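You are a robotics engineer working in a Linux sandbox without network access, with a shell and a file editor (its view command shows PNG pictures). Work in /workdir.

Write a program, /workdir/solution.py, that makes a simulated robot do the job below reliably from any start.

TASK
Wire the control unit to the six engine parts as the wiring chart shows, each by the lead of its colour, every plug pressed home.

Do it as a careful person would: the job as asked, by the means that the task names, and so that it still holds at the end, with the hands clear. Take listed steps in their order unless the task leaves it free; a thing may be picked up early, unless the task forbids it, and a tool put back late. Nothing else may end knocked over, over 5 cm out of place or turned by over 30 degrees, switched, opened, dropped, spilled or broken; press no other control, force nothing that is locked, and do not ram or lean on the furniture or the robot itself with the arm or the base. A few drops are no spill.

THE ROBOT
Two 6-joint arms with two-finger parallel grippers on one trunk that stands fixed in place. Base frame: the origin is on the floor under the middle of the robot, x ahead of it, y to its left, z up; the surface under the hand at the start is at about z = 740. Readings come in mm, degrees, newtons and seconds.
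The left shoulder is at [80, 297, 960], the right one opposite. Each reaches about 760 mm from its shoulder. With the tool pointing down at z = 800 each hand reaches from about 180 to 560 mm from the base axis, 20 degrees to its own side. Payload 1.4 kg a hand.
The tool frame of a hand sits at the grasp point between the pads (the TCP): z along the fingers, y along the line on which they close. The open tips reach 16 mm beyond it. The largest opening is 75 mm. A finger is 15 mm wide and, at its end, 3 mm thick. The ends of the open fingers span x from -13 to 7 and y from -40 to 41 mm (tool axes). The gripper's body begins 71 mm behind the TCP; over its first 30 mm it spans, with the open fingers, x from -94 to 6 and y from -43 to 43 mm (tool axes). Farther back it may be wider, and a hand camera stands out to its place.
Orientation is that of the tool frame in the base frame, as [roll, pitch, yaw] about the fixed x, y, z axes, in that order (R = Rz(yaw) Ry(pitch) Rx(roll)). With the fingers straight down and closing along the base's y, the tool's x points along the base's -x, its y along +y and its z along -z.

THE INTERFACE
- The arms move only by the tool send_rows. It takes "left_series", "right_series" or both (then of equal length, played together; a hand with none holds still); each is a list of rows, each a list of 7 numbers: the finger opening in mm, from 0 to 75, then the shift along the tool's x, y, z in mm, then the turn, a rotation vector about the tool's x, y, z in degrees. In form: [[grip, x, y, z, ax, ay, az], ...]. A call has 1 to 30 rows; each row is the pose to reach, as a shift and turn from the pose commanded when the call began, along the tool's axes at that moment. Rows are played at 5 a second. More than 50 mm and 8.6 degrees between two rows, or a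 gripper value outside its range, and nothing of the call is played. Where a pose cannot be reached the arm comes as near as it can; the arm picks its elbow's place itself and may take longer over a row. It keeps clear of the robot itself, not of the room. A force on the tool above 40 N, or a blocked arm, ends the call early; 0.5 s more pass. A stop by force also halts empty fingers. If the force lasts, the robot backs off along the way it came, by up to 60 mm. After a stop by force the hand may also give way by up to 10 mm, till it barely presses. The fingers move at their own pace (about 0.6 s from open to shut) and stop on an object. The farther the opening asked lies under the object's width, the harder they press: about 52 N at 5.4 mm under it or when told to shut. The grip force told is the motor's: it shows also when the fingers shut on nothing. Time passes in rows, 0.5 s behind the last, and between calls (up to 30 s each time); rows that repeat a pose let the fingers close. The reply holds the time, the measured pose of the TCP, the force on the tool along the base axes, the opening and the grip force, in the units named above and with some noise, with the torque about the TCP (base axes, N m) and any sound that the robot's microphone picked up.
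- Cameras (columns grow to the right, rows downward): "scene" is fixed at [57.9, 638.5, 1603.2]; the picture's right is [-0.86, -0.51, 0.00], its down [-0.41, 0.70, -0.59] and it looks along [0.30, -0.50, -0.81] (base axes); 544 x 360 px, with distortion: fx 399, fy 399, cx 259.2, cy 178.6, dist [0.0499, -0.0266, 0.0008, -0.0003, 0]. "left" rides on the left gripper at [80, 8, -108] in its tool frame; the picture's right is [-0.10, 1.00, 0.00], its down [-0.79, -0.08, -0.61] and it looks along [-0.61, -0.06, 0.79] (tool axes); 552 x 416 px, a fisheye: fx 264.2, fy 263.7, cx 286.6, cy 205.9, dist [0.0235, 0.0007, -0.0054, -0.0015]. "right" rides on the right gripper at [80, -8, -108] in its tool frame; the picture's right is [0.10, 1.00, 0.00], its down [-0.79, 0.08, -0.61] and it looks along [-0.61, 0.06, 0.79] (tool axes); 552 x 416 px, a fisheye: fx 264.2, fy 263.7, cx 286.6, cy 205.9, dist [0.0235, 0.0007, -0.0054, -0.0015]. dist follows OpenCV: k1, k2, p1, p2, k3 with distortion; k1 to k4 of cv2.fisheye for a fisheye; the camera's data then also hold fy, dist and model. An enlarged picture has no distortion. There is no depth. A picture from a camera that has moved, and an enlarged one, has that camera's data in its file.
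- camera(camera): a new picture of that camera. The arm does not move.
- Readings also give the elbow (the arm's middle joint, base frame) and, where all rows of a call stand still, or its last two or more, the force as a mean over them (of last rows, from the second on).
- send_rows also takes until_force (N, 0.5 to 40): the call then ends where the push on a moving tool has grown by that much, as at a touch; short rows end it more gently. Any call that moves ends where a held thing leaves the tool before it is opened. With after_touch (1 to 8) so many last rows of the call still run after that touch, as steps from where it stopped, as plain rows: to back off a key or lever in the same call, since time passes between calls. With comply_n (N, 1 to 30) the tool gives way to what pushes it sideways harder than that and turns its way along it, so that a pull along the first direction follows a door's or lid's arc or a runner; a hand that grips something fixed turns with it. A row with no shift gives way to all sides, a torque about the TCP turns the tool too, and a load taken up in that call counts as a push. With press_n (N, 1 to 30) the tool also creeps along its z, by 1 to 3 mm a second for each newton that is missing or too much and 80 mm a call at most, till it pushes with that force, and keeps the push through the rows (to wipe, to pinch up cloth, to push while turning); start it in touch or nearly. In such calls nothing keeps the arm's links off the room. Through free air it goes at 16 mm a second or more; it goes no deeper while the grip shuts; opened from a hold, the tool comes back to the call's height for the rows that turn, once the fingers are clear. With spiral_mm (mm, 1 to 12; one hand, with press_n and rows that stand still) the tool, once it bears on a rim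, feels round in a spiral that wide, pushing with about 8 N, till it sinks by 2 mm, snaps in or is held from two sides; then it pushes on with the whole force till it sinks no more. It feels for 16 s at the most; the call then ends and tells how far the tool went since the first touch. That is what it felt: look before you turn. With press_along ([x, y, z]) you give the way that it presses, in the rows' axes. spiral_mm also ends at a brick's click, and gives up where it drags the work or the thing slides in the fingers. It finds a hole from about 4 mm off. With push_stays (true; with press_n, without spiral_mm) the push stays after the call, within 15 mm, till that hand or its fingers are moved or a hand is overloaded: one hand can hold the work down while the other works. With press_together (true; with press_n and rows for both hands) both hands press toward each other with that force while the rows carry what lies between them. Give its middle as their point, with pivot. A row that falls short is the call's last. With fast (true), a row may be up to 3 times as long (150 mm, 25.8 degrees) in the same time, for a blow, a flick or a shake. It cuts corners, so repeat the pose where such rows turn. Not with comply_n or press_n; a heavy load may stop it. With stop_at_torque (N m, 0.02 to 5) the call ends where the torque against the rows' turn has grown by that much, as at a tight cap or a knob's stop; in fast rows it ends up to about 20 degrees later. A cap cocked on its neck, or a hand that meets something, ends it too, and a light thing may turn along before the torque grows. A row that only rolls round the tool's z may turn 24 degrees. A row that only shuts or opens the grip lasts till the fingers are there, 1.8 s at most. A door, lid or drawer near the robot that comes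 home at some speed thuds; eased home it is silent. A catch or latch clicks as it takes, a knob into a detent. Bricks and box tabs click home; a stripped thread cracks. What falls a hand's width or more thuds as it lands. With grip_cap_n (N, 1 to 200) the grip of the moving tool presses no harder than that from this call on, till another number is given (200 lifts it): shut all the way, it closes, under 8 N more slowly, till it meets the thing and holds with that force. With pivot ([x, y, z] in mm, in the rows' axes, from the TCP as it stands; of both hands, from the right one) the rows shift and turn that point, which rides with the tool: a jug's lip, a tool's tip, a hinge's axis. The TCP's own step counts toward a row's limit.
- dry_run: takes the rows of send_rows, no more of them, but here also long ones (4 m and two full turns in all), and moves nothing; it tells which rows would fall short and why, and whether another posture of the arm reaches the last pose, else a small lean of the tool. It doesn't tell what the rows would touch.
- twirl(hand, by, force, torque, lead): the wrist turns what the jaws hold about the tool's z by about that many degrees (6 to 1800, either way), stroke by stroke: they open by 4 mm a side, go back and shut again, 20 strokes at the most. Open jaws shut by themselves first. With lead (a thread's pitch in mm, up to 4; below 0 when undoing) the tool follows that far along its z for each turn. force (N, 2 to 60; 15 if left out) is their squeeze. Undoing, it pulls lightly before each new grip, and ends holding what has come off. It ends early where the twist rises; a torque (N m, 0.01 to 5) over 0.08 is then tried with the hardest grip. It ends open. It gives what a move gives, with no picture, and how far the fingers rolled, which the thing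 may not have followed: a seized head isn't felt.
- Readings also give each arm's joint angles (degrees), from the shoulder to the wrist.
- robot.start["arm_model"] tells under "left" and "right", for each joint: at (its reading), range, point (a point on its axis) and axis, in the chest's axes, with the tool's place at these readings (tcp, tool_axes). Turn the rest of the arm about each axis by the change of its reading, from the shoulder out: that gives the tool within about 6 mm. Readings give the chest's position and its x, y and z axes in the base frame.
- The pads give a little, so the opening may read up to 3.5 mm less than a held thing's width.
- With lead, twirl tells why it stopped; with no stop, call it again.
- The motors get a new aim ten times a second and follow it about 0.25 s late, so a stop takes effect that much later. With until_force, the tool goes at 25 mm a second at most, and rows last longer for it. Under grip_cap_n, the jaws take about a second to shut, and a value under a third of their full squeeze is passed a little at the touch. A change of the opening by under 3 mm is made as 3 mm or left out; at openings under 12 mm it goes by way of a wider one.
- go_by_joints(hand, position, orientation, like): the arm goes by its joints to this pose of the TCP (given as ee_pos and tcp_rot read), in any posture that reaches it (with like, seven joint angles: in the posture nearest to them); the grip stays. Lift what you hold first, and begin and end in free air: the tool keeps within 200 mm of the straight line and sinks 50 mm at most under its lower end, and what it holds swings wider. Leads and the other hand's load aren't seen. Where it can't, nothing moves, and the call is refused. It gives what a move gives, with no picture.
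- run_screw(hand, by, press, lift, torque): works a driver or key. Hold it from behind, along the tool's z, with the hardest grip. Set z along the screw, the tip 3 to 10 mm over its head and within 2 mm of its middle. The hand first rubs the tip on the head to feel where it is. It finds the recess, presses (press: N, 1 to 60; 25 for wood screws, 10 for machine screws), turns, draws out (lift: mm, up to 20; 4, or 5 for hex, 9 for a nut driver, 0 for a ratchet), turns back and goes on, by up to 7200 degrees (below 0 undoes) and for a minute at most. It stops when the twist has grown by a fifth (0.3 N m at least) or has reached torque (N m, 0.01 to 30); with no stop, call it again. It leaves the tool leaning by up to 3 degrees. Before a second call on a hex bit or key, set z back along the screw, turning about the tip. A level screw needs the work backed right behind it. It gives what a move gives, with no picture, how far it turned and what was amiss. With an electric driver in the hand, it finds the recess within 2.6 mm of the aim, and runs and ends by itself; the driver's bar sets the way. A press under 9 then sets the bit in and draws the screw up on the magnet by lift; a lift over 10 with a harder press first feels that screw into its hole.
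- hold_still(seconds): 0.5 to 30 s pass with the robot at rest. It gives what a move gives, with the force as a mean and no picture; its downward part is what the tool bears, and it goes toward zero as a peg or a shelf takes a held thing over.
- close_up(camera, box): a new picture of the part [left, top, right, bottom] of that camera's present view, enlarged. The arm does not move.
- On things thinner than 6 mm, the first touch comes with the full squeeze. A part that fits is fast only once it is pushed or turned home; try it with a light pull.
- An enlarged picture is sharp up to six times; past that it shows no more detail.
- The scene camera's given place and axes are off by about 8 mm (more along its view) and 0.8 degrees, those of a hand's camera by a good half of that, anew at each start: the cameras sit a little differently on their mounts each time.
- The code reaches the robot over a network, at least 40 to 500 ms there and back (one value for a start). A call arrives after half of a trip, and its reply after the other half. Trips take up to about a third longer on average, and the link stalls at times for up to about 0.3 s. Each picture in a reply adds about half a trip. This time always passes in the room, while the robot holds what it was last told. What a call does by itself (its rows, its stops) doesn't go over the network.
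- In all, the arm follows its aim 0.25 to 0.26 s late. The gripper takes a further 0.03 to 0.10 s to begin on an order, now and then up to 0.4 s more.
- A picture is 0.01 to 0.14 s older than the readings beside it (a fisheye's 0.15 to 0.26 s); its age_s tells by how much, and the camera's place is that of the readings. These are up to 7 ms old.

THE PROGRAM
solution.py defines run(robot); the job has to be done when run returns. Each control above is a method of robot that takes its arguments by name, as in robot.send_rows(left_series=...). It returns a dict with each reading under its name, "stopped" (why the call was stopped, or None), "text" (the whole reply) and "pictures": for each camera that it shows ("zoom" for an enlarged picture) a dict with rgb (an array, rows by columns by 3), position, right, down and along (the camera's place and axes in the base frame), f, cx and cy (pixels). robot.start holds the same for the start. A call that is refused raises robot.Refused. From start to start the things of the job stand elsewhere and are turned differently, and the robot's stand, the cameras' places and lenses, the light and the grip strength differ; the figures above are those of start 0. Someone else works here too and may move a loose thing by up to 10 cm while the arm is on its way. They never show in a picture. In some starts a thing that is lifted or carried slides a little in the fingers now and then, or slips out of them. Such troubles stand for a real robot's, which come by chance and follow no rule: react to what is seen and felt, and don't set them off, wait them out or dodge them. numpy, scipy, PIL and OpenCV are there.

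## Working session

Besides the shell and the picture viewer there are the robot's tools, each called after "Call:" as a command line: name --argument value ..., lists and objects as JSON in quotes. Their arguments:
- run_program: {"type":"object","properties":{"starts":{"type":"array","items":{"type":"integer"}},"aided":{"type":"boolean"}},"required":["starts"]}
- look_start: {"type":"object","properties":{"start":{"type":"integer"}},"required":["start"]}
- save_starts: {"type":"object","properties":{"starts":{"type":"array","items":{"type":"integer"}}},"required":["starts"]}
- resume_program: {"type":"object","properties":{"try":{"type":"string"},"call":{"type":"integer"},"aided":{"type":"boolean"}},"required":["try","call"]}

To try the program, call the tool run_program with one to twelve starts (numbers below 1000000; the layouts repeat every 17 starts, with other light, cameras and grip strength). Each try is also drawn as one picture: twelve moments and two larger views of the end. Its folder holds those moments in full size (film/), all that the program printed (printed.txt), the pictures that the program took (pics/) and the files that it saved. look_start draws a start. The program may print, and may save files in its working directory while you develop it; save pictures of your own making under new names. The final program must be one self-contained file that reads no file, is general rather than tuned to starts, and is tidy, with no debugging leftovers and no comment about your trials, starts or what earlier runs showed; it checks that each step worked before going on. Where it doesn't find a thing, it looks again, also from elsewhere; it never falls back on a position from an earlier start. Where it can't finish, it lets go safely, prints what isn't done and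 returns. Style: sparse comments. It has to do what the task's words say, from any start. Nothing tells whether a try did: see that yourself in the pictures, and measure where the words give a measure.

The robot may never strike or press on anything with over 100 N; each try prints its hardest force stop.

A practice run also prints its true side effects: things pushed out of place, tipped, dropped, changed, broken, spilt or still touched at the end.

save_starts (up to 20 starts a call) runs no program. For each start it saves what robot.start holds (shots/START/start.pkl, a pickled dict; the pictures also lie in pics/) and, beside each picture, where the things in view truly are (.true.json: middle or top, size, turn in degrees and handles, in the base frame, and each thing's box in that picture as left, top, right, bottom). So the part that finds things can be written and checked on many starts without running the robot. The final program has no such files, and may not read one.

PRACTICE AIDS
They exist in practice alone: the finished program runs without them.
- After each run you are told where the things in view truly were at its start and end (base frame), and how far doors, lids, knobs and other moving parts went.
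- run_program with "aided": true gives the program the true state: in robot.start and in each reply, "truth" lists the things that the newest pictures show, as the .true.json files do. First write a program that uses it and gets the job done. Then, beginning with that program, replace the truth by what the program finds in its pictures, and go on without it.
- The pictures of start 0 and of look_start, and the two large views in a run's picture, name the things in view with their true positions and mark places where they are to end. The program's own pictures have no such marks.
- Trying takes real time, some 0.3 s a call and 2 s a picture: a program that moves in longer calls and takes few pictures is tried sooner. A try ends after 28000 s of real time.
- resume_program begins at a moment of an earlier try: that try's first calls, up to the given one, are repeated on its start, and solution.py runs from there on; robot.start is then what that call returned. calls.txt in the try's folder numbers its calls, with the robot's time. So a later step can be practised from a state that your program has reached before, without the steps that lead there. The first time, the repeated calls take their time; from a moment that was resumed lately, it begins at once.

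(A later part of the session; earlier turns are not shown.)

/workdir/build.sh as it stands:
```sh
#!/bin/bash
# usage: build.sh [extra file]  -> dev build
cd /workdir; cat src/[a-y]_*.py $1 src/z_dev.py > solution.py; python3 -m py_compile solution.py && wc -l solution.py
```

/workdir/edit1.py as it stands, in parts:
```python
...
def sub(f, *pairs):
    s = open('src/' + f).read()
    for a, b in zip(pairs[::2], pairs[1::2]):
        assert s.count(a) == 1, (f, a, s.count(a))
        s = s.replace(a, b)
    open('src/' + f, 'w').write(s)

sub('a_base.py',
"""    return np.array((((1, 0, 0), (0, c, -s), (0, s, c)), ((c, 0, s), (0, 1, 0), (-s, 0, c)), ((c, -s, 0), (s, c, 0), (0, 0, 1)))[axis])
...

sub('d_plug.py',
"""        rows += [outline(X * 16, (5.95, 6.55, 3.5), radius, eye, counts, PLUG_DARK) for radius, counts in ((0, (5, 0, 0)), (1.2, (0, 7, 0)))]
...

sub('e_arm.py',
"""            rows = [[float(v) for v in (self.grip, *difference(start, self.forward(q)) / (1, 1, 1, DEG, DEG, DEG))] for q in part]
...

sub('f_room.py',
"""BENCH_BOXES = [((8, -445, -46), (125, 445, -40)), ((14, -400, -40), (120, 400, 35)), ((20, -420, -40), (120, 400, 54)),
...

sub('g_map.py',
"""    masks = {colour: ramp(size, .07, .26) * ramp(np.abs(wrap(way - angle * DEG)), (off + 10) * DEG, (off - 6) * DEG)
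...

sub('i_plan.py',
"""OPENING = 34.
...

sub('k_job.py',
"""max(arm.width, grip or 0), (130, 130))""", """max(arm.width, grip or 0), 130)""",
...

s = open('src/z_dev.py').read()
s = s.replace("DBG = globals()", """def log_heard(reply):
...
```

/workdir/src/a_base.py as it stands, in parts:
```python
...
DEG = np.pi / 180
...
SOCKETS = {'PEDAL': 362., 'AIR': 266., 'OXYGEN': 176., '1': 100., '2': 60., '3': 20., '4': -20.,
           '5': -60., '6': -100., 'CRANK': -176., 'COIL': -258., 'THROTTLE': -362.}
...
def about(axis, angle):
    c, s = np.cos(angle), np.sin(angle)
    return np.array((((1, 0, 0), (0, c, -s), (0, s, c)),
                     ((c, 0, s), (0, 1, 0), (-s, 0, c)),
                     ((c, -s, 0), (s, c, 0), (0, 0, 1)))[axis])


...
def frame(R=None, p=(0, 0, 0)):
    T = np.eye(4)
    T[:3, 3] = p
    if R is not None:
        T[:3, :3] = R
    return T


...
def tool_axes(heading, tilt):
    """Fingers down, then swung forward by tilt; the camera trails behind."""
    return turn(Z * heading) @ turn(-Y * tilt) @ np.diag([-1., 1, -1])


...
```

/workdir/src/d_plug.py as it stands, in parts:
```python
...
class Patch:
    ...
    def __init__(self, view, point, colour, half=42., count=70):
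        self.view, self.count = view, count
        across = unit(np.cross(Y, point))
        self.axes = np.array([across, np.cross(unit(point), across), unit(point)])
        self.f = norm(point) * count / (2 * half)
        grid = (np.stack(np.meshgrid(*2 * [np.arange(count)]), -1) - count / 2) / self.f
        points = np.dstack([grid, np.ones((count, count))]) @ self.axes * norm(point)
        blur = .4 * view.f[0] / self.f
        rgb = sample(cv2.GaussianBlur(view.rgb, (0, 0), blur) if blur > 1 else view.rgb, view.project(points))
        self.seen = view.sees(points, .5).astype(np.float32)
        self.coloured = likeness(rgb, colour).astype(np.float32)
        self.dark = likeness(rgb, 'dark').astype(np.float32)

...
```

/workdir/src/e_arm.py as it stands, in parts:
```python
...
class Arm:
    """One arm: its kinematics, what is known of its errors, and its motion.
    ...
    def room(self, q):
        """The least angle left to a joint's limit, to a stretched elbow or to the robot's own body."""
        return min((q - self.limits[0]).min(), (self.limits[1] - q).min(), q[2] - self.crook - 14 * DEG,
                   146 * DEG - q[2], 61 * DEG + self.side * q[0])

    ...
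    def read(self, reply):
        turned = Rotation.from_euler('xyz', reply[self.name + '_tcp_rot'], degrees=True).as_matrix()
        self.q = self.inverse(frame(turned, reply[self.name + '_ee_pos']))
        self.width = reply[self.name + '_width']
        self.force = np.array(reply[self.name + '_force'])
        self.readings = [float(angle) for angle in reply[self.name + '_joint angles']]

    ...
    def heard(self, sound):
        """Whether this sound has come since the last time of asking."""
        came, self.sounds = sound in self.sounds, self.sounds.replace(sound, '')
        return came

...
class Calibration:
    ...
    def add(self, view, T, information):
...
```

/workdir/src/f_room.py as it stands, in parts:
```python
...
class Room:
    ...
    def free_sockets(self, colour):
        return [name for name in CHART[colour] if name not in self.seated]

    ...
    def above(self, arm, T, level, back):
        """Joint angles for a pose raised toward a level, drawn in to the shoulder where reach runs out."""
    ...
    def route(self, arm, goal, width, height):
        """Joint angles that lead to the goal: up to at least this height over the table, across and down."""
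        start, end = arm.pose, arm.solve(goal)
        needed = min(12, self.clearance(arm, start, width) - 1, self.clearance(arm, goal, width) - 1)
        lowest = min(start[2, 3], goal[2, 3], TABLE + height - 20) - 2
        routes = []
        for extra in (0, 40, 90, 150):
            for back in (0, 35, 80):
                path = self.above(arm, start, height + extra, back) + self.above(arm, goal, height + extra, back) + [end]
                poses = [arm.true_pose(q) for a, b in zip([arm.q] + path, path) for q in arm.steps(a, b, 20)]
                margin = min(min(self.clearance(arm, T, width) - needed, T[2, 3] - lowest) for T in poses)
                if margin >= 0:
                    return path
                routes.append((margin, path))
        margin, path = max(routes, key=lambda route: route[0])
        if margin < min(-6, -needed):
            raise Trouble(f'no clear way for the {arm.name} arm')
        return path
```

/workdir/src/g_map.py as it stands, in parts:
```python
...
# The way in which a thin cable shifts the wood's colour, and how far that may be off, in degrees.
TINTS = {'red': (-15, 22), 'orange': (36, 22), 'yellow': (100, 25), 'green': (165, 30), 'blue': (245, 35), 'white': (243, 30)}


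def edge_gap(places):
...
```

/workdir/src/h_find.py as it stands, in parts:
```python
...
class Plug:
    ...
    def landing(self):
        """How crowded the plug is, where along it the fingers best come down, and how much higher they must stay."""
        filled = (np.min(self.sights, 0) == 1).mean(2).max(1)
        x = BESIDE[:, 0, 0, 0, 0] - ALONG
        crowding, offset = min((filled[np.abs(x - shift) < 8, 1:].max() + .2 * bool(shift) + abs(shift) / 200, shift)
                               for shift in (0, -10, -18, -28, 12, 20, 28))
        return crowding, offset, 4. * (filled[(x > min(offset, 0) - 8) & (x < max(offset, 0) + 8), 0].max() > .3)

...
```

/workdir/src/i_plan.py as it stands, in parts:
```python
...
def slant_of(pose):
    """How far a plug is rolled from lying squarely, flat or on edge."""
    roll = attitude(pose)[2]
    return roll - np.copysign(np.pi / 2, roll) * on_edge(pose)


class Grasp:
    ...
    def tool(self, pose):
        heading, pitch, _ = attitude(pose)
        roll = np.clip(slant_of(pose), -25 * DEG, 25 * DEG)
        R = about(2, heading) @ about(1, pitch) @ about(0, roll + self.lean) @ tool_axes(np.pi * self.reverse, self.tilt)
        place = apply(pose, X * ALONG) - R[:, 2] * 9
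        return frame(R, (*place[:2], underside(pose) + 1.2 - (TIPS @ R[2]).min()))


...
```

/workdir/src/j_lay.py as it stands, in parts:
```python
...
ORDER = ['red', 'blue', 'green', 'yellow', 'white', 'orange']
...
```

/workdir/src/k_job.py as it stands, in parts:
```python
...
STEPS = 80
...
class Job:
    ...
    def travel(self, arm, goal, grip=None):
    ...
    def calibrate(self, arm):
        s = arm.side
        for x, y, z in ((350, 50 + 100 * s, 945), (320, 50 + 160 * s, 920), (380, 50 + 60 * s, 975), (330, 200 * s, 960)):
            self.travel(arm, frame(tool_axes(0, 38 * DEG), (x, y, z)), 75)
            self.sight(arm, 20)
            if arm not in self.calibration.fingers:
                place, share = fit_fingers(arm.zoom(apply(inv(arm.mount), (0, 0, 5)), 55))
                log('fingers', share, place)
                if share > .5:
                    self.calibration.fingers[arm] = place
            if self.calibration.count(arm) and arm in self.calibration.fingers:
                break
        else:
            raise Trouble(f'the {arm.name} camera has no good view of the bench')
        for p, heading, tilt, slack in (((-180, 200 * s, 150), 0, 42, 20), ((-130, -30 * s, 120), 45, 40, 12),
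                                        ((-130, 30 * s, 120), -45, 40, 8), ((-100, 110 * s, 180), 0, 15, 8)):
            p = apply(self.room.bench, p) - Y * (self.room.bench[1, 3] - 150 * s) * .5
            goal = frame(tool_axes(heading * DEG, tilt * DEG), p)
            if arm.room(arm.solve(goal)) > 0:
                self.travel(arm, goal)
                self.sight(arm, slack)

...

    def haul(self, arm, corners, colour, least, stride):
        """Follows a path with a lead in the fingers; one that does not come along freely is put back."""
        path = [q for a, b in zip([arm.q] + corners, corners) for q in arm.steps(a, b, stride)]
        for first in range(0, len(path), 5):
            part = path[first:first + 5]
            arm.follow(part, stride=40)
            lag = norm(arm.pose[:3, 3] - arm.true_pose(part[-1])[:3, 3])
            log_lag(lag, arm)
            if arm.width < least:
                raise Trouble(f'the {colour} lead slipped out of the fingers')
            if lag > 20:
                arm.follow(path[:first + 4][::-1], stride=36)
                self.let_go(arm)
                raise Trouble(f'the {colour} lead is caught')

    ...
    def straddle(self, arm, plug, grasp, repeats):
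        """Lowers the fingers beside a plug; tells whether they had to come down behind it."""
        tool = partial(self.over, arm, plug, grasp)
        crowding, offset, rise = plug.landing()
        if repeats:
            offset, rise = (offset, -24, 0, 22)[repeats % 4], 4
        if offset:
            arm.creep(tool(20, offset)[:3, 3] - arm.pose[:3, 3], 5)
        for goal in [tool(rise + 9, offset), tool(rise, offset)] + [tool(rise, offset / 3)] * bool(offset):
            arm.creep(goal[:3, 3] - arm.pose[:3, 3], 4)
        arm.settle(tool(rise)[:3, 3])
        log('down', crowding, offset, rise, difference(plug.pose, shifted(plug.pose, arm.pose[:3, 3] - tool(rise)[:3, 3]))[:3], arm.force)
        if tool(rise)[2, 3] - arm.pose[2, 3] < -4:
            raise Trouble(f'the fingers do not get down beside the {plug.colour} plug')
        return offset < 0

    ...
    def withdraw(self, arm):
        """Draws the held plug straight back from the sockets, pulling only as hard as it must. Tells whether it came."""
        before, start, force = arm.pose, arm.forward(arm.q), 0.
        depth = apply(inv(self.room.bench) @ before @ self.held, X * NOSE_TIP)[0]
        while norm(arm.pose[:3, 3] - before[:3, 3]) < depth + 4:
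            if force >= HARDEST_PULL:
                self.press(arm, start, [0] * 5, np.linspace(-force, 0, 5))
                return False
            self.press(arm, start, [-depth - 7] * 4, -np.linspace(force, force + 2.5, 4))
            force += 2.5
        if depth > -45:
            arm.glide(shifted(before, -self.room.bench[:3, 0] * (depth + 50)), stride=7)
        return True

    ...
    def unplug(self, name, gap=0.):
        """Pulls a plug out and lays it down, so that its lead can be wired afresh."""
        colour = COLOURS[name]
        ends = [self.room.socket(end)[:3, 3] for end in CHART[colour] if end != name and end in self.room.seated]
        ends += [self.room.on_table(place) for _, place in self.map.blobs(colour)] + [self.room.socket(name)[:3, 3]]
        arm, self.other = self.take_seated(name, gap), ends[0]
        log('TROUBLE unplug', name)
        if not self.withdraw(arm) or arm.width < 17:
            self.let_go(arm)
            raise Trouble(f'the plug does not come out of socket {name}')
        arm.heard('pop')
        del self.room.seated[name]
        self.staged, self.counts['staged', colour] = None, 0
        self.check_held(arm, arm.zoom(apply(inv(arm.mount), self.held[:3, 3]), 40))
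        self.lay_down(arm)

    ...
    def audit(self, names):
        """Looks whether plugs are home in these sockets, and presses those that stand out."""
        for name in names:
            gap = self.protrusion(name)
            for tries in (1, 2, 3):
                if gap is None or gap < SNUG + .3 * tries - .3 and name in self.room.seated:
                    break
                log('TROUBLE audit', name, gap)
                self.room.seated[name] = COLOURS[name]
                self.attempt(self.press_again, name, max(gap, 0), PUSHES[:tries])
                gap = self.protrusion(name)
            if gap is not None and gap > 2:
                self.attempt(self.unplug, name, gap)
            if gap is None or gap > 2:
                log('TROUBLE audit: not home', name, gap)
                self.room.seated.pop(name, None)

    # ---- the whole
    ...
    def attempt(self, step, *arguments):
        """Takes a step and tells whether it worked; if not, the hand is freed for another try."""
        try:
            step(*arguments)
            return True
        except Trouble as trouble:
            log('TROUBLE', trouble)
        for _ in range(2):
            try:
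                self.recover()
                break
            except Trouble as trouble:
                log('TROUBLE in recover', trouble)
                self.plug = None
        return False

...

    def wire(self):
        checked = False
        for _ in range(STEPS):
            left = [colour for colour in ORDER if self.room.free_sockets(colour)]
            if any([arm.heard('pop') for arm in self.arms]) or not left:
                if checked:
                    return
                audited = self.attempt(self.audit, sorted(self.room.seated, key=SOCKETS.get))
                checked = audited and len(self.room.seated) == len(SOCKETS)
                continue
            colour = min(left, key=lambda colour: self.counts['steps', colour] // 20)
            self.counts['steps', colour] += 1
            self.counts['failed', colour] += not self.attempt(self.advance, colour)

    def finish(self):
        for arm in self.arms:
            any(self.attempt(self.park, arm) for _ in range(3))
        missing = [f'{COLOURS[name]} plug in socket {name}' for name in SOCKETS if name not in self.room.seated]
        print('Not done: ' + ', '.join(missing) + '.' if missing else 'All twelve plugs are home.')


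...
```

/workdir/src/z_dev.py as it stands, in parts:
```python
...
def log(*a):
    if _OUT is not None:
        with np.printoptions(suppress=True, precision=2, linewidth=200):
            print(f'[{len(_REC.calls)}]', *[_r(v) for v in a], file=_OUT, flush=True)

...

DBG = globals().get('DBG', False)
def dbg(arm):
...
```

```bash
cd /workdir && cat > edit2.py <<'EOF'
exec(open('edit1.py').read().split("sub('a_base.py'")[0])
sub('f_room.py',
"""                path = self.above(arm, start, height + extra, back) + self.above(arm, goal, height + extra, back) + [end]
""", """                path = [q for T in (start, goal) for q in self.above(arm, T, height + extra, back)] + [end]
""")
sub('g_map.py',
"""TINTS = {'red': (-15, 22), 'orange': (36, 22), 'yellow': (100, 25), 'green': (165, 30), 'blue': (245, 35), 'white': (243, 30)}
""", """TINTS = {'red': (-15, 22), 'orange': (36, 22), 'yellow': (100, 25),
         'green': (165, 30), 'blue': (245, 35), 'white': (243, 30)}
""")
sub('i_plan.py',
"""        roll = np.clip(slant_of(pose), -25 * DEG, 25 * DEG)
        R = about(2, heading) @ about(1, pitch) @ about(0, roll + self.lean) @ tool_axes(np.pi * self.reverse, self.tilt)
""", """        roll = np.clip(slant_of(pose), -25 * DEG, 25 * DEG) + self.lean
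        R = about(2, heading) @ about(1, pitch) @ about(0, roll) @ tool_axes(np.pi * self.reverse, self.tilt)
""")
sub('e_arm.py', """        self.force = np.array(reply[self.name + '_force'])
""", "")
sub('k_job.py',
"""        for x, y, z in ((350, 50 + 100 * s, 945), (320, 50 + 160 * s, 920), (380, 50 + 60 * s, 975), (330, 200 * s, 960)):
            self.travel(arm, frame(tool_axes(0, 38 * DEG), (x, y, z)), 75)
""", """        for p in ((350, 50 + 100 * s, 945), (320, 50 + 160 * s, 920), (380, 50 + 60 * s, 975), (330, 200 * s, 960)):
            self.travel(arm, frame(tool_axes(0, 38 * DEG), p), 75)
""",
'''"""Draws the held plug straight back from the sockets, pulling only as hard as it must. Tells whether it came."""''',
'''"""Draws the held plug straight back, pulling only as hard as it must, and tells whether it came."""''',
"""                log('TROUBLE audit', name, gap)
""", """                log('TROUBLE audit', name, gap)
                print(f'Pressing the plug in socket {name} again.')
""",
"""                log('TROUBLE audit: not home', name, gap)
""", """                log('TROUBLE audit: not home', name, gap)
                print(f'No plug is home in socket {name}.')
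""",
"""        log('TROUBLE unplug', name)
""", """        log('TROUBLE unplug', name)
        print(f'Taking the plug out of socket {name} to start its lead afresh.')
""",
"""            log('TROUBLE', trouble)
        for _ in range(2):
""", """            log('TROUBLE', trouble)
            print(f'Trying again: {trouble}.')
        for _ in range(2):
""",
"""                log('TROUBLE in recover', trouble)
""", """                log('TROUBLE in recover', trouble)
                print(f'While freeing the hand: {trouble}.')
""")
s = open('src/k_job.py').read()
a, b = s.index("    def wire(self):"), s.index("    def finish(self):")
s = s[:a] + '''    def disturbed(self):
        \"\"\"Whether a plug may have come out or fallen since the last time of asking.\"\"\"
        sounds = [sound for arm in self.arms for sound in ('pop', 'thud') if arm.heard(sound)]
        for sound in sounds:
            print(f'Heard a {sound}; checking the plugs.')
        return bool(sounds)

    def wire(self):
        checked = False
        for _ in range(STEPS):
            left = [colour for colour in ORDER if self.room.free_sockets(colour)]
            if self.disturbed() or not (left or checked):
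                checked = self.attempt(self.audit, sorted(self.room.seated, key=SOCKETS.get))
            elif not left:
                return
            else:
                checked, colour = False, min(left, key=lambda colour: self.counts['steps', colour] // 20)
                self.counts['steps', colour] += 1
                self.counts['failed', colour] += not self.attempt(self.advance, colour)

''' + s[b:]
s = s.replace("""            any(self.attempt(self.park, arm) for _ in range(3))
""", """            if not any(self.attempt(self.park, arm) for _ in range(3)):
                print(f'The {arm.name} hand is not drawn back.')
""")
open('src/k_job.py', 'w').write(s)
s = open('src/z_dev.py').read()
s = s.replace("DBG = globals()", """_read = Arm.read
def _rd(self, reply):
    _read(self, reply); self.force = np.array(reply[self.name + '_force'])
Arm.read = _rd

DBG = globals()""", 1)
open('src/z_dev.py', 'w').write(s)
EOF
python3 edit2.py
cat > final.sh <<'EOF'
#!/bin/bash
# usage: final.sh [out] -> the sources without their log lines
cd /workdir; out=${1:-solution.py}
cat src/[a-y]_*.py | grep -vE '^\s*(log|log_heard|log_lag|dbg)\(' > $out; python3 -m py_compile $out && wc -l $out && python3 lint.py $out
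EOF
cat > lint.py <<'EOF'
import ast, sys, builtins, collections, re
src = open(sys.argv[1]).read(); tree = ast.parse(src)
for i, l in enumerate(src.split('\n'), 1):
    if len(l) > 120 or l != l.rstrip(): print('line', i, len(l))
loads = collections.Counter(n.id for n in ast.walk(tree) if isinstance(n, ast.Name) and isinstance(n.ctx, ast.Load))
aloads = collections.Counter(n.attr for n in ast.walk(tree) if isinstance(n, ast.Attribute) and isinstance(n.ctx, ast.Load))
top = set()
for n in tree.body:
    if isinstance(n, (ast.FunctionDef, ast.ClassDef)): top.add(n.name)
    elif isinstance(n, (ast.Import, ast.ImportFrom)): top |= {a.asname or a.name for a in n.names}
    else: top |= {m.id for m in ast.walk(n) if isinstance(m, ast.Name) and isinstance(m.ctx, ast.Store)}
print('unused top', [t for t in top if not loads[t]])
print('unused methods', [m.name for c in tree.body if isinstance(c, ast.ClassDef) for m in c.body if isinstance(m, ast.FunctionDef) and not aloads[m.name] and m.name != '__init__'])
print('unused attrs', {n.attr for n in ast.walk(tree) if isinstance(n, ast.Attribute) and isinstance(n.ctx, ast.Store) and not aloads[n.attr]})
funcs = [n for n in tree.body if isinstance(n, ast.FunctionDef)] + [m for c in tree.body if isinstance(c, ast.ClassDef) for m in c.body if isinstance(m, ast.FunctionDef)]
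for f in funcs:
    st = {m.id for m in ast.walk(f) if isinstance(m, ast.Name) and isinstance(m.ctx, ast.Store)} | {a.arg for a in ast.walk(f) if isinstance(a, ast.arg)} | {m.name for m in ast.walk(f) if isinstance(m, (ast.FunctionDef, ast.ExceptHandler)) and m is not f and m.name}
    ld = {m.id for m in ast.walk(f) if isinstance(m, ast.Name) and isinstance(m.ctx, ast.Load)}
    if st - ld - {'_', 'self'}: print('unused local', f.name, st - ld - {'_', 'self'})
    if ld - st - top - set(dir(builtins)): print('undefined', f.name, ld - st - top - set(dir(builtins)))
    if st & top: print('shadows', f.name, st & top)
EOF
chmod +x final.sh; ./final.sh /tmp/final.py
```

```text
2317 /tmp/final.py
unused top ['run']
unused methods []
unused attrs {'view'}
shadows nudged {'x'}
shadows tool_axes {'tilt'}
shadows corners {'x', 'y'}
shadows gripper_solids {'x', 'side', 'y'}
shadows likeness {'colour'}
shadows rectangle {'x', 'y'}
shadows edge_profiles {'colour'}
shadows fit_edges {'colour'}
shadows best_shift {'colour'}
shadows finger_edges {'y'}
shadows bench_edges {'y'}
shadows ring {'x'}
shadows match_lying {'colour'}
shadows match_held {'colour'}
shadows fit_plug {'colour'}
shadows gripper_points {'x', 'side', 'y'}
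shadows tints {'colour'}
shadows loop_area {'colour', 'name'}
shadows covered {'colour'}
shadows __init__ {'colour'}
shadows __init__ {'name'}
shadows socket {'name'}
shadows free_sockets {'colour', 'name'}
shadows seated_plugs {'name'}
shadows clearance {'name'}
shadows strands {'names', 'x', 'name'}
shadows overhang {'names'}
shadows __init__ {'colour'}
shadows add {'colour', 'name'}
shadows blobs {'colour'}
shadows clutter {'colour'}
shadows legs {'colour'}
shadows __init__ {'colour'}
shadows look {'colour'}
shadows landing {'x'}
shadows __init__ {'reverse', 'lean', 'tilt'}
shadows __init__ {'lean', 'tilt'}
shadows leeway {'grasp'}
shadows serves {'name'}
shadows servers {'names', 'grasp', 'name'}
shadows within_reach {'grasp'}
shadows outlooks {'name', 'tilt'}
shadows aftermath {'name'}
shadows options {'names', 'grasp', 'name'}
shadows resting_place {'colour', 'names', 'x', 'name'}
shadows __init__ {'tilt'}
shadows places {'side'}
shadows __init__ {'colour'}
shadows course {'colour'}
shadows must_cross {'colour'}
shadows earlier {'colour'}
shadows needed {'colour'}
shadows blockers {'colour'}
shadows pinches {'colour', 'tilt'}
shadows layout_cost {'colour', 'name'}
shadows passing_cost {'colour'}
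shadows wirable {'colour', 'names', 'side', 'name'}
shadows plan {'colour'}
shadows __init__ {'name'}
shadows calibrate {'tilt'}
shadows overlook {'x', 'y', 'tilt'}
shadows survey {'y'}
shadows locate {'colour'}
shadows haul {'colour', 'corners'}
shadows find_cable {'colour'}
shadows move_lead {'colour'}
shadows uppermost {'colour'}
shadows arrange {'colour'}
shadows over {'grasp'}
shadows approach {'grasp'}
unused local straddle {'crowding'}
shadows straddle {'grasp'}
shadows pick {'grasp'}
shadows lay_down {'colour'}
shadows measure {'name'}
shadows entered {'side'}
shadows insert {'name'}
shadows feel_in {'name'}
shadows press_home {'name'}
shadows protrusion {'colour', 'name'}
shadows take_seated {'grasp', 'name'}
shadows unplug {'colour', 'name'}
shadows press_again {'name'}
shadows audit {'names', 'name'}
shadows advance {'colour', 'grasp', 'name'}
shadows wire {'colour'}
shadows finish {'name'}
```

```bash
cd /workdir && cat > edit3.py <<'EOF'
exec(open('edit1.py').read().split("sub('a_base.py'")[0])
sub('d_plug.py', "        self.view, self.count = view, count\n", "        self.count = count\n")
sub('k_job.py',
"def haul(self, arm, corners, colour", "def haul(self, arm, stops, colour",
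"zip([arm.q] + corners, corners)", "zip([arm.q] + stops, stops)",
"        crowding, offset, rise = plug.landing()\n", "        _, offset, rise = plug.landing()\n",
"log('down', crowding, offset", "log('down', plug.landing()[0], offset")
EOF
python3 edit3.py; sed -i "/shadows/d" lint.py; ./final.sh /tmp/final.py; ./build.sh; mkdir -p old/src046 && cp src/* old/src046/
```

```text
2317 /tmp/final.py
unused top ['run']
unused methods []
unused attrs set()
2452 solution.py
```

Call:
run_program --starts '[215,206,214,213,219,211,216,205,207,208,209,210]'

```text
start 215: the program ran to its end; ended at 1820 s after 1078 calls; force stops 0; side effects: none; picture: runs/046_start215/film.png
truly, at the start (base frame, mm): blue lead middle [486.0, -127.0, 781.0]; blue plug middle [438.0, -32.0, 747.0], turned 29.0 degrees; blue plug middle [478.0, -10.0, 747.0], turned 29.0 degrees; red lead middle [387.0, -37.0, 743.0]; red plug middle [397.0, 93.0, 747.0], turned -14.0 degrees; red plug middle [442.0, 81.0, 747.0], turned -14.0 degrees; yellow lead middle [332.0, -221.0, 743.0]; yellow plug middle [259.0, -113.0, 747.0], turned 24.0 degrees; yellow plug middle [301.0, -94.0, 747.0], turned 24.0 degrees; green lead middle [313.0, 415.0, 743.0]; green plug middle [252.0, 300.0, 747.0], turned 162.0 degrees; green plug middle [296.0, 286.0, 747.0], turned 162.0 degrees; orange lead middle [270.0, 162.0, 743.0]; orange plug middle [263.0, 32.0, 747.0], turned -173.0 degrees; orange plug middle [308.0, 38.0, 747.0], turned -173.0 degrees; white lead middle [467.0, 362.0, 769.0]
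truly, at the end (base frame, mm): blue lead middle [392.0, 274.0, 778.0]; blue plug middle [479.0, 190.0, 788.0], turned 90.0 degrees; blue plug middle [479.0, 355.0, 788.0], turned 92.0 degrees; red lead middle [380.0, 302.0, 767.0]; red plug middle [479.0, 150.0, 788.0], turned 90.0 degrees; red plug middle [479.0, 452.0, 788.0], turned 91.0 degrees; yellow lead middle [361.0, 12.0, 765.0]; yellow plug middle [479.0, 110.0, 788.0], turned -90.0 degrees; yellow plug middle [479.0, -86.0, 788.0], turned -90.0 degrees; green lead middle [361.0, 170.0, 766.0]; green plug middle [479.0, 70.0, 788.0], turned -90.0 degrees; green plug middle [479.0, 266.0, 788.0], turned -90.0 degrees; orange lead middle [378.0, -121.0, 777.0]; orange plug middle [479.0, 30.0, 788.0], turned 90.0 degrees; orange plug middle [479.0, -272.0, 788.0], turned 90.0 degrees; white lead middle [358.0, -89.0, 769.0]
Trying again: the fingers did not get the blue cable alone.
Pressing the plug in socket 1 again.
All twelve plugs are home.

start 206: the program ran to its end; ended at 2153 s after 1097 calls; force stops 0; side effects: none; picture: runs/046_start206/film.png
truly, at the start (base frame, mm): blue lead middle [473.0, -142.0, 772.0]; blue plug middle [431.0, -33.0, 747.0], turned 13.0 degrees; blue plug middle [475.0, -21.0, 747.0], turned 14.0 degrees; red lead middle [400.0, 77.0, 743.0]; red plug middle [325.0, 183.0, 747.0], turned 25.0 degrees; red plug middle [367.0, 203.0, 747.0], turned 25.0 degrees; yellow lead middle [369.0, -155.0, 743.0]; yellow plug middle [326.0, -32.0, 747.0], turned 9.0 degrees; yellow plug middle [372.0, -25.0, 747.0], turned 9.0 degrees; green lead middle [294.0, 451.0, 743.0]; green plug middle [255.0, 327.0, 747.0], turned 173.0 degrees; green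 plug middle [301.0, 321.0, 747.0], turned 173.0 degrees; orange lead middle [219.0, 244.0, 743.0]; orange plug middle [230.0, 114.0, 747.0], turned -165.0 degrees; orange plug middle [274.0, 126.0, 747.0], turned -165.0 degrees; white lead middle [463.0, 422.0, 743.0]
truly, at the end (base frame, mm): blue lead middle [395.0, 296.0, 772.0]; blue plug middle [479.0, 240.0, 788.0], turned -90.0 degrees; blue plug middle [479.0, 406.0, 788.0], turned -89.0 degrees; red lead middle [381.0, 349.0, 764.0]; red plug middle [479.0, 502.0, 788.0], turned -90.0 degrees; red plug middle [479.0, 200.0, 788.0], turned -90.0 degrees; yellow lead middle [362.0, 63.0, 765.0]; yellow plug middle [479.0, 160.0, 788.0], turned -90.0 degrees; yellow plug middle [479.0, -36.0, 788.0], turned -90.0 degrees; green lead middle [361.0, 221.0, 767.0]; green plug middle [479.0, 120.0, 788.0], turned -90.0 degrees; green plug middle [479.0, 316.0, 788.0], turned -90.0 degrees; orange lead middle [392.0, -74.0, 772.0]; orange plug middle [479.0, 80.0, 789.0], turned -89.0 degrees; orange plug middle [479.0, -222.0, 788.0], turned -91.0 degrees; white lead middle [370.0, -40.0, 768.0]
Trying again: the right arm stopped short: out of reach.
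Trying again: the blue plug is not held squarely.
Trying again: no way to move the white lead.
All twelve plugs are home.

start 214: the program ran to its end; ended at 1960 s after 1200 calls; force stops 0; side effects: none; picture: runs/046_start214/film.png
truly, at the start (base frame, mm): blue lead middle [377.0, -283.0, 746.0]; blue plug middle [414.0, -159.0, 751.0], turned -26.0 degrees; blue plug middle [444.0, -173.0, 747.0], turned -22.0 degrees; red lead middle [407.0, -4.0, 764.0]; red plug middle [399.0, 106.0, 747.0], turned -30.0 degrees; red plug middle [439.0, 83.0, 747.0], turned -30.0 degrees; yellow lead middle [397.0, -202.0, 743.0]; yellow plug middle [375.0, -74.0, 747.0], turned -4.0 degrees; yellow plug middle [422.0, -75.0, 747.0], turned -1.0 degrees; green lead middle [390.0, 431.0, 743.0]; green plug middle [319.0, 322.0, 747.0], turned 157.0 degrees; green plug middle [361.0, 304.0, 747.0], turned 157.0 degrees; orange lead middle [363.0, 136.0, 743.0]; orange plug middle [304.0, 20.0, 747.0], turned 163.0 degrees; orange plug middle [348.0, 7.0, 747.0], turned 163.0 degrees; white lead middle [478.0, 424.0, 743.0]
truly, at the end (base frame, mm): blue lead middle [435.0, 293.0, 770.0]; blue plug middle [529.0, 356.0, 788.0], turned -89.0 degrees; blue plug middle [529.0, 190.0, 788.0], turned -90.0 degrees; red lead middle [479.0, 309.0, 778.0]; red plug middle [529.0, 151.0, 788.0], turned -93.0 degrees; red plug middle [529.0, 452.0, 788.0], turned -90.0 degrees; yellow lead middle [411.0, 13.0, 766.0]; yellow plug middle [529.0, 110.0, 788.0], turned -90.0 degrees; yellow plug middle [529.0, -86.0, 788.0], turned -90.0 degrees; green lead middle [411.0, 158.0, 765.0]; green plug middle [529.0, 70.0, 789.0], turned -91.0 degrees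; green plug middle [528.0, 266.0, 787.0], turned -89.0 degrees; orange lead middle [427.0, -118.0, 774.0]; orange plug middle [529.0, -272.0, 788.0], turned -91.0 degrees; orange plug middle [529.0, 30.0, 788.0], turned -90.0 degrees; white lead middle [408.0, -89.0, 767.0]
Trying again: the fingers did not get the red cable alone.
Trying again: the fingers did not get the red cable alone.
Trying again: the red plug does not go into socket PEDAL.
Trying again: the fingers do not get down beside the blue plug.
Pressing the plug in socket OXYGEN again.
Pressing the plug in socket OXYGEN again.
Pressing the plug in socket OXYGEN again.
Pressing the plug in socket PEDAL again.
All twelve plugs are home.

start 213: the program ran to its end; ended at 1754 s after 946 calls; force stops 0; side effects: none; picture: runs/046_start213/film.png
truly, at the start (base frame, mm): blue lead middle [471.0, -254.0, 743.0]; blue plug middle [436.0, -134.0, 747.0], turned 16.0 degrees; blue plug middle [481.0, -122.0, 747.0], turned 16.0 degrees; red lead middle [450.0, 15.0, 743.0]; red plug middle [386.0, 126.0, 747.0], turned 24.0 degrees; red plug middle [428.0, 145.0, 747.0], turned 24.0 degrees; yellow lead middle [264.0, -300.0, 743.0]; yellow plug middle [248.0, -171.0, 747.0], turned -3.0 degrees; yellow plug middle [294.0, -174.0, 747.0], turned -3.0 degrees; green lead middle [294.0, 395.0, 744.0]; green plug middle [235.0, 292.0, 747.0], turned 169.0 degrees; green plug middle [277.0, 256.0, 747.0], turned 169.0 degrees; orange lead middle [345.0, 19.0, 743.0]; orange plug middle [287.0, -95.0, 747.0], turned 160.0 degrees; orange plug middle [330.0, -111.0, 747.0], turned 160.0 degrees; white lead middle [357.0, 398.0, 744.0]
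truly, at the end (base frame, mm): blue lead middle [382.0, 238.0, 772.0]; blue plug middle [479.0, 306.0, 788.0], turned -90.0 degrees; blue plug middle [479.0, 140.0, 788.0], turned -91.0 degrees; red lead middle [381.0, 253.0, 765.0]; red plug middle [479.0, 402.0, 788.0], turned -90.0 degrees; red plug middle [479.0, 100.0, 788.0], turned -91.0 degrees; yellow lead middle [361.0, -37.0, 766.0]; yellow plug middle [479.0, 60.0, 788.0], turned -89.0 degrees; yellow plug middle [479.0, -136.0, 788.0], turned -90.0 degrees; green lead middle [362.0, 121.0, 767.0]; green plug middle [479.0, 216.0, 788.0], turned 90.0 degrees; green plug middle [479.0, 20.0, 788.0], turned 89.0 degrees; orange lead middle [388.0, -171.0, 775.0]; orange plug middle [479.0, -20.0, 788.0], turned -90.0 degrees; orange plug middle [479.0, -322.0, 788.0], turned -90.0 degrees; white lead middle [362.0, -125.0, 764.0]
Trying again: the left arm cannot reach that far.
All twelve plugs are home.

start 219: the program ran to its end; ended at 1732 s after 1041 calls; force stops 0; side effects: none; picture: runs/046_start219/film.png
truly, at the start (base frame, mm): blue lead middle [421.0, -282.0, 744.0]; blue plug middle [407.0, -153.0, 747.0], turned 0.0 degrees; blue plug middle [452.0, -156.0, 747.0], turned -6.0 degrees; red lead middle [476.0, -15.0, 743.0]; red plug middle [456.0, 113.0, 747.0], turned -2.0 degrees; red plug middle [501.0, 112.0, 747.0], turned -1.0 degrees; yellow lead middle [355.0, -272.0, 744.0]; yellow plug middle [290.0, -162.0, 747.0], turned 22.0 degrees; yellow plug middle [326.0, -146.0, 747.0], turned 19.0 degrees; green lead middle [365.0, 377.0, 743.0]; green plug middle [310.0, 259.0, 747.0], turned 165.0 degrees; green plug middle [354.0, 247.0, 747.0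], turned 164.0 degrees; orange lead middle [405.0, 110.0, 743.0]; orange plug middle [317.0, 14.0, 747.0], turned 148.0 degrees; orange plug middle [357.0, -11.0, 747.0], turned 148.0 degrees; white lead middle [435.0, 402.0, 744.0]
truly, at the end (base frame, mm): blue lead middle [423.0, 271.0, 765.0]; blue plug middle [529.0, 190.0, 788.0], turned -90.0 degrees; blue plug middle [529.0, 356.0, 788.0], turned -90.0 degrees; red lead middle [459.0, 299.0, 767.0]; red plug middle [529.0, 150.0, 787.0], turned -90.0 degrees; red plug middle [529.0, 452.0, 788.0], turned -90.0 degrees; yellow lead middle [411.0, 16.0, 764.0]; yellow plug middle [529.0, 110.0, 788.0], turned -90.0 degrees; yellow plug middle [529.0, -86.0, 788.0], turned -90.0 degrees; green lead middle [412.0, 169.0, 763.0]; green plug middle [529.0, 70.0, 788.0], turned -90.0 degrees; green plug middle [529.0, 266.0, 788.0], turned -90.0 degrees; orange lead middle [428.0, -122.0, 773.0]; orange plug middle [529.0, 30.0, 788.0], turned 90.0 degrees; orange plug middle [529.0, -272.0, 788.0], turned 89.0 degrees; white lead middle [408.0, -91.0, 764.0]
Trying again: the left arm cannot reach that far.
All twelve plugs are home.

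start 211: the program ran to its end; ended at 1611 s after 911 calls; force stops 0; side effects: none; picture: runs/046_start211/film.png
truly, at the start (base frame, mm): blue lead middle [467.0, -323.0, 743.0]; blue plug middle [417.0, -205.0, 747.0], turned 17.0 degrees; blue plug middle [461.0, -192.0, 747.0], turned 17.0 degrees; red lead middle [405.0, 38.0, 743.0]; red plug middle [392.0, 167.0, 747.0], turned -4.0 degrees; red plug middle [438.0, 164.0, 747.0], turned -4.0 degrees; yellow lead middle [362.0, -194.0, 743.0]; yellow plug middle [277.0, -98.0, 747.0], turned 36.0 degrees; yellow plug middle [314.0, -71.0, 747.0], turned 36.0 degrees; green lead middle [284.0, 453.0, 746.0]; green plug middle [221.0, 334.0, 747.0], turned 163.0 degrees; green plug middle [276.0, 326.0, 747.0], turned 164.0 degrees; orange lead middle [282.0, 198.0, 743.0]; orange plug middle [251.0, 83.0, 747.0], turned 163.0 degrees; orange plug middle [295.0, 70.0, 747.0], turned 163.0 degrees; white lead middle [280.0, 410.0, 743.0]
truly, at the end (base frame, mm): blue lead middle [380.0, 287.0, 771.0]; blue plug middle [479.0, 356.0, 788.0], turned -90.0 degrees; blue plug middle [479.0, 190.0, 788.0], turned -90.0 degrees; red lead middle [382.0, 296.0, 759.0]; red plug middle [479.0, 452.0, 788.0], turned -90.0 degrees; red plug middle [478.0, 150.0, 787.0], turned -90.0 degrees; yellow lead middle [361.0, 15.0, 764.0]; yellow plug middle [479.0, 110.0, 788.0], turned -89.0 degrees; yellow plug middle [479.0, -86.0, 788.0], turned -90.0 degrees; green lead middle [362.0, 169.0, 764.0]; green plug middle [479.0, 70.0, 788.0], turned -90.0 degrees; green plug middle [479.0, 266.0, 788.0], turned -90.0 degrees; orange lead middle [377.0, -119.0, 772.0]; orange plug middle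 [479.0, 30.0, 788.0], turned 91.0 degrees; orange plug middle [479.0, -272.0, 788.0], turned 90.0 degrees; white lead middle [358.0, -92.0, 763.0]
All twelve plugs are home.

start 216: the program ran to its end; ended at 1604 s after 987 calls; force stops 0; side effects: none; picture: runs/046_start216/film.png
truly, at the start (base frame, mm): blue lead middle [459.0, -252.0, 743.0]; blue plug middle [480.0, -124.0, 747.0], turned -20.0 degrees; blue plug middle [523.0, -139.0, 747.0], turned -20.0 degrees; red lead middle [482.0, -54.0, 743.0]; red plug middle [486.0, 52.0, 747.0], turned 21.0 degrees; red plug middle [529.0, 68.0, 747.0], turned 21.0 degrees; yellow lead middle [370.0, -322.0, 743.0]; yellow plug middle [303.0, -211.0, 747.0], turned 21.0 degrees; yellow plug middle [346.0, -194.0, 747.0], turned 21.0 degrees; green lead middle [280.0, 345.0, 743.0]; green plug middle [297.0, 216.0, 747.0], turned -162.0 degrees; green plug middle [341.0, 230.0, 747.0], turned -162.0 degrees; orange lead middle [328.0, 116.0, 743.0]; orange plug middle [286.0, -5.0, 747.0], turned -170.0 degrees; orange plug middle [331.0, 3.0, 747.0], turned -170.0 degrees; white lead middle [481.0, 296.0, 743.0]
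truly, at the end (base frame, mm): blue lead middle [422.0, 220.0, 767.0]; blue plug middle [529.0, 140.0, 788.0], turned -90.0 degrees; blue plug middle [529.0, 306.0, 788.0], turned -90.0 degrees; red lead middle [436.0, 256.0, 770.0]; red plug middle [529.0, 402.0, 789.0], turned -89.0 degrees; red plug middle [529.0, 100.0, 788.0], turned -90.0 degrees; yellow lead middle [412.0, -38.0, 764.0]; yellow plug middle [529.0, 60.0, 788.0], turned -90.0 degrees; yellow plug middle [529.0, -136.0, 788.0], turned -90.0 degrees; green lead middle [412.0, 123.0, 765.0]; green plug middle [529.0, 20.0, 788.0], turned -90.0 degrees; green plug middle [529.0, 216.0, 788.0], turned -90.0 degrees; orange lead middle [444.0, -169.0, 773.0]; orange plug middle [529.0, -20.0, 788.0], turned -90.0 degrees; orange plug middle [529.0, -322.0, 788.0], turned -90.0 degrees; white lead middle [409.0, -136.0, 766.0]
Trying again: the fingers do not get down beside the red plug.
Pressing the plug in socket 2 again.
All twelve plugs are home.

start 205: the program ran to its end; ended at 2259 s after 1244 calls; force stops 0; side effects: none; picture: runs/046_start205/film.png
truly, at the start (base frame, mm): blue lead middle [426.0, -221.0, 743.0]; blue plug middle [454.0, -94.0, 747.0], turned -23.0 degrees; blue plug middle [497.0, -112.0, 747.0], turned -23.0 degrees; red lead middle [497.0, 116.0, 743.0]; red plug middle [442.0, 234.0, 747.0], turned 15.0 degrees; red plug middle [486.0, 246.0, 747.0], turned 15.0 degrees; yellow lead middle [295.0, -236.0, 743.0]; yellow plug middle [320.0, -108.0, 747.0], turned -22.0 degrees; yellow plug middle [363.0, -125.0, 747.0], turned -22.0 degrees; green lead middle [410.0, 472.0, 745.0]; green plug middle [323.0, 376.0, 747.0], turned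 147.0 degrees; green plug middle [360.0, 352.0, 748.0], turned 146.0 degrees; orange lead middle [247.0, 114.0, 741.0]; orange plug middle [287.0, -10.0, 747.0], turned -152.0 degrees; orange plug middle [327.0, 11.0, 747.0], turned -152.0 degrees; white lead middle [379.0, 466.0, 744.0]
truly, at the end (base frame, mm): blue lead middle [426.0, 332.0, 777.0]; blue plug middle [529.0, 240.0, 788.0], turned -90.0 degrees; blue plug middle [529.0, 406.0, 788.0], turned -90.0 degrees; red lead middle [464.0, 351.0, 770.0]; red plug middle [529.0, 200.0, 788.0], turned -90.0 degrees; red plug middle [529.0, 502.0, 788.0], turned -89.0 degrees; yellow lead middle [411.0, 62.0, 765.0]; yellow plug middle [529.0, 160.0, 788.0], turned -90.0 degrees; yellow plug middle [529.0, -36.0, 788.0], turned -90.0 degrees; green lead middle [411.0, 221.0, 765.0]; green plug middle [529.0, 120.0, 788.0], turned -90.0 degrees; green plug middle [529.0, 316.0, 788.0], turned -90.0 degrees; orange lead middle [426.0, -69.0, 772.0]; orange plug middle [529.0, -222.0, 788.0], turned -90.0 degrees; orange plug middle [529.0, 79.0, 788.0], turned -88.0 degrees; white lead middle [408.0, -39.0, 764.0]
Trying again: the fingers did not get the red cable alone.
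Trying again: the fingers do not get down beside the blue plug.
Trying again: the blue lead is caught.
Heard a pop; checking the plugs.
No plug is home in socket 1.
Trying again: the left arm stopped short: stopped in row 5 (left hand): the held thing left the tool; the commanded pose is now the measured one.
All twelve plugs are home.

start 207: the program ran to its end; ended at 1741 s after 1017 calls; force stops 1, the hardest at 40 N; side effects: none; picture: runs/046_start207/film.png
truly, at the start (base frame, mm): blue lead middle [426.0, -199.0, 743.0]; blue plug middle [422.0, -68.0, 747.0], turned -3.0 degrees; blue plug middle [459.0, -76.0, 747.0], turned -9.0 degrees; red lead middle [429.0, 94.0, 743.0]; red plug middle [411.0, 222.0, 747.0], turned -2.0 degrees; red plug middle [457.0, 221.0, 747.0], turned -2.0 degrees; yellow lead middle [359.0, -187.0, 744.0]; yellow plug middle [319.0, -60.0, 747.0], turned 11.0 degrees; yellow plug middle [363.0, -60.0, 747.0], turned 12.0 degrees; green lead middle [332.0, 506.0, 743.0]; green plug middle [305.0, 379.0, 747.0], turned 178.0 degrees; green plug middle [351.0, 377.0, 747.0], turned 178.0 degrees; orange lead middle [284.0, 277.0, 743.0]; orange plug middle [310.0, 150.0, 747.0], turned -158.0 degrees; orange plug middle [353.0, 167.0, 747.0], turned -158.0 degrees; white lead middle [383.0, 439.0, 743.0]
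truly, at the end (base frame, mm): blue lead middle [423.0, 322.0, 766.0]; blue plug middle [529.0, 240.0, 788.0], turned -90.0 degrees; blue plug middle [529.0, 406.0, 788.0], turned -90.0 degrees; red lead middle [466.0, 328.0, 766.0]; red plug middle [529.0, 200.0, 788.0], turned -90.0 degrees; red plug middle [529.0, 502.0, 788.0], turned -90.0 degrees; yellow lead middle [411.0, 64.0, 765.0]; yellow plug middle [529.0, 160.0, 788.0], turned -90.0 degrees; yellow plug middle [529.0, -36.0, 788.0], turned -90.0 degrees; green lead middle [412.0, 219.0, 764.0]; green plug middle [529.0, 120.0, 788.0], turned -90.0 degrees; green plug middle [529.0, 316.0, 788.0], turned -90.0 degrees; orange lead middle [428.0, -83.0, 774.0]; orange plug middle [529.0, 79.0, 788.0], turned 92.0 degrees; orange plug middle [529.0, -222.0, 788.0], turned 90.0 degrees; white lead middle [422.0, -78.0, 771.0]
Trying again: the left arm stopped short: stopped in row 5 (left hand): the held thing left the tool; the commanded pose is now the measured one.
Trying again: the right arm stopped short: stopped in row 1 (right hand): the force on the tool passed its limit at 40 N (the readings are from after the stop); the commanded pose is now the measured one.
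Heard a pop; checking the plugs.
No plug is home in socket COIL.
Pressing the plug in socket 6 again.
All twelve plugs are home.

start 208: the program ran to its end; ended at 1354 s after 813 calls; force stops 0; side effects: none; picture: runs/046_start208/film.png
truly, at the start (base frame, mm): blue lead middle [426.0, -293.0, 743.0]; blue plug middle [412.0, -164.0, 747.0], turned -4.0 degrees; blue plug middle [458.0, -167.0, 747.0], turned -4.0 degrees; red lead middle [426.0, -13.0, 743.0]; red plug middle [418.0, 117.0, 747.0], turned -7.0 degrees; red plug middle [464.0, 112.0, 747.0], turned -7.0 degrees; yellow lead middle [279.0, -256.0, 743.0]; yellow plug middle [297.0, -127.0, 747.0], turned -18.0 degrees; yellow plug middle [341.0, -141.0, 747.0], turned -18.0 degrees; green lead middle [353.0, 457.0, 743.0]; green plug middle [317.0, 332.0, 747.0], turned 174.0 degrees; green plug middle [362.0, 327.0, 747.0], turned 174.0 degrees; orange lead middle [293.0, 206.0, 743.0]; orange plug middle [295.0, 76.0, 747.0], turned -169.0 degrees; orange plug middle [340.0, 85.0, 747.0], turned -169.0 degrees; white lead middle [425.0, 379.0, 743.0]
truly, at the end (base frame, mm): blue lead middle [422.0, 271.0, 766.0]; blue plug middle [529.0, 190.0, 788.0], turned -90.0 degrees; blue plug middle [529.0, 356.0, 788.0], turned -90.0 degrees; red lead middle [431.0, 300.0, 765.0]; red plug middle [529.0, 452.0, 788.0], turned -90.0 degrees; red plug middle [529.0, 150.0, 788.0], turned -90.0 degrees; yellow lead middle [412.0, 13.0, 764.0]; yellow plug middle [529.0, 110.0, 788.0], turned -90.0 degrees; yellow plug middle [529.0, -86.0, 788.0], turned -90.0 degrees; green lead middle [412.0, 169.0, 764.0]; green plug middle [529.0, 70.0, 788.0], turned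 -90.0 degrees; green plug middle [529.0, 266.0, 788.0], turned -90.0 degrees; orange lead middle [436.0, -121.0, 775.0]; orange plug middle [529.0, 30.0, 788.0], turned -90.0 degrees; orange plug middle [529.0, -272.0, 788.0], turned -90.0 degrees; white lead middle [409.0, -84.0, 766.0]
All twelve plugs are home.

start 209: the program ran to its end; ended at 1459 s after 910 calls; force stops 0; side effects: none; picture: runs/046_start209/film.png
truly, at the start (base frame, mm): blue lead middle [352.0, -324.0, 743.0]; blue plug middle [392.0, -201.0, 747.0], turned -27.0 degrees; blue plug middle [433.0, -222.0, 747.0], turned -27.0 degrees; red lead middle [408.0, -74.0, 743.0]; red plug middle [332.0, 32.0, 747.0], turned 26.0 degrees; red plug middle [373.0, 52.0, 747.0], turned 26.0 degrees; yellow lead middle [267.0, -322.0, 743.0]; yellow plug middle [264.0, -191.0, 747.0], turned -4.0 degrees; yellow plug middle [307.0, -200.0, 747.0], turned -14.0 degrees; green lead middle [260.0, 375.0, 743.0]; green plug middle [262.0, 245.0, 747.0], turned -169.0 degrees; green plug middle [307.0, 253.0, 747.0], turned -169.0 degrees; orange lead middle [304.0, 16.0, 743.0]; orange plug middle [299.0, -107.0, 747.0], turned 174.0 degrees; orange plug middle [345.0, -112.0, 747.0], turned 174.0 degrees; white lead middle [456.0, 274.0, 743.0]
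truly, at the end (base frame, mm): blue lead middle [372.0, 221.0, 765.0]; blue plug middle [479.0, 140.0, 788.0], turned -90.0 degrees; blue plug middle [479.0, 306.0, 788.0], turned -90.0 degrees; red lead middle [455.0, 228.0, 764.0]; red plug middle [479.0, 99.0, 789.0], turned -88.0 degrees; red plug middle [479.0, 402.0, 788.0], turned -90.0 degrees; yellow lead middle [363.0, -35.0, 761.0]; yellow plug middle [479.0, 60.0, 788.0], turned -90.0 degrees; yellow plug middle [479.0, -136.0, 787.0], turned -90.0 degrees; green lead middle [362.0, 121.0, 764.0]; green plug middle [479.0, 20.0, 788.0], turned -91.0 degrees; green plug middle [479.0, 216.0, 788.0], turned -90.0 degrees; orange lead middle [379.0, -167.0, 775.0]; orange plug middle [479.0, -20.0, 788.0], turned 90.0 degrees; orange plug middle [479.0, -322.0, 788.0], turned 90.0 degrees; white lead middle [358.0, -138.0, 766.0]
Trying again: the fingers do not get down beside the white plug.
Pressing the plug in socket CRANK again.
All twelve plugs are home.

start 210: the program ran to its end; ended at 1439 s after 894 calls; force stops 0; side effects: none; picture: runs/046_start210/film.png
truly, at the start (base frame, mm): blue lead middle [388.0, -392.0, 743.0]; blue plug middle [431.0, -268.0, 747.0], turned -28.0 degrees; blue plug middle [469.0, -292.0, 747.0], turned -24.0 degrees; red lead middle [492.0, -120.0, 743.0]; red plug middle [414.0, -18.0, 747.0], turned 32.0 degrees; red plug middle [453.0, 6.0, 747.0], turned 32.0 degrees; yellow lead middle [364.0, -359.0, 746.0]; yellow plug middle [318.0, -234.0, 747.0], turned 8.0 degrees; yellow plug middle [367.0, -233.0, 747.0], turned 14.0 degrees; green lead middle [320.0, 284.0, 743.0]; green plug middle [282.0, 160.0, 747.0], turned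 173.0 degrees; green plug middle [327.0, 155.0, 747.0], turned 173.0 degrees; orange lead middle [360.0, -16.0, 743.0]; orange plug middle [291.0, -125.0, 747.0], turned 154.0 degrees; orange plug middle [333.0, -145.0, 747.0], turned 154.0 degrees; white lead middle [524.0, 306.0, 743.0]
truly, at the end (base frame, mm): blue lead middle [410.0, 158.0, 768.0]; blue plug middle [529.0, 256.0, 788.0], turned -90.0 degrees; blue plug middle [529.0, 90.0, 788.0], turned -90.0 degrees; red lead middle [461.0, 202.0, 769.0]; red plug middle [529.0, 50.0, 788.0], turned -91.0 degrees; red plug middle [529.0, 352.0, 788.0], turned -90.0 degrees; yellow lead middle [412.0, -83.0, 765.0]; yellow plug middle [529.0, 10.0, 788.0], turned -90.0 degrees; yellow plug middle [529.0, -186.0, 788.0], turned -90.0 degrees; green lead middle [411.0, 70.0, 765.0]; green plug middle [529.0, -30.0, 788.0], turned -90.0 degrees; green plug middle [529.0, 166.0, 788.0], turned -90.0 degrees; orange lead middle [429.0, -221.0, 770.0]; orange plug middle [529.0, -70.0, 788.0], turned 91.0 degrees; orange plug middle [529.0, -372.0, 788.0], turned 90.0 degrees; white lead middle [438.0, -162.0, 769.0]
All twelve plugs are home.
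```

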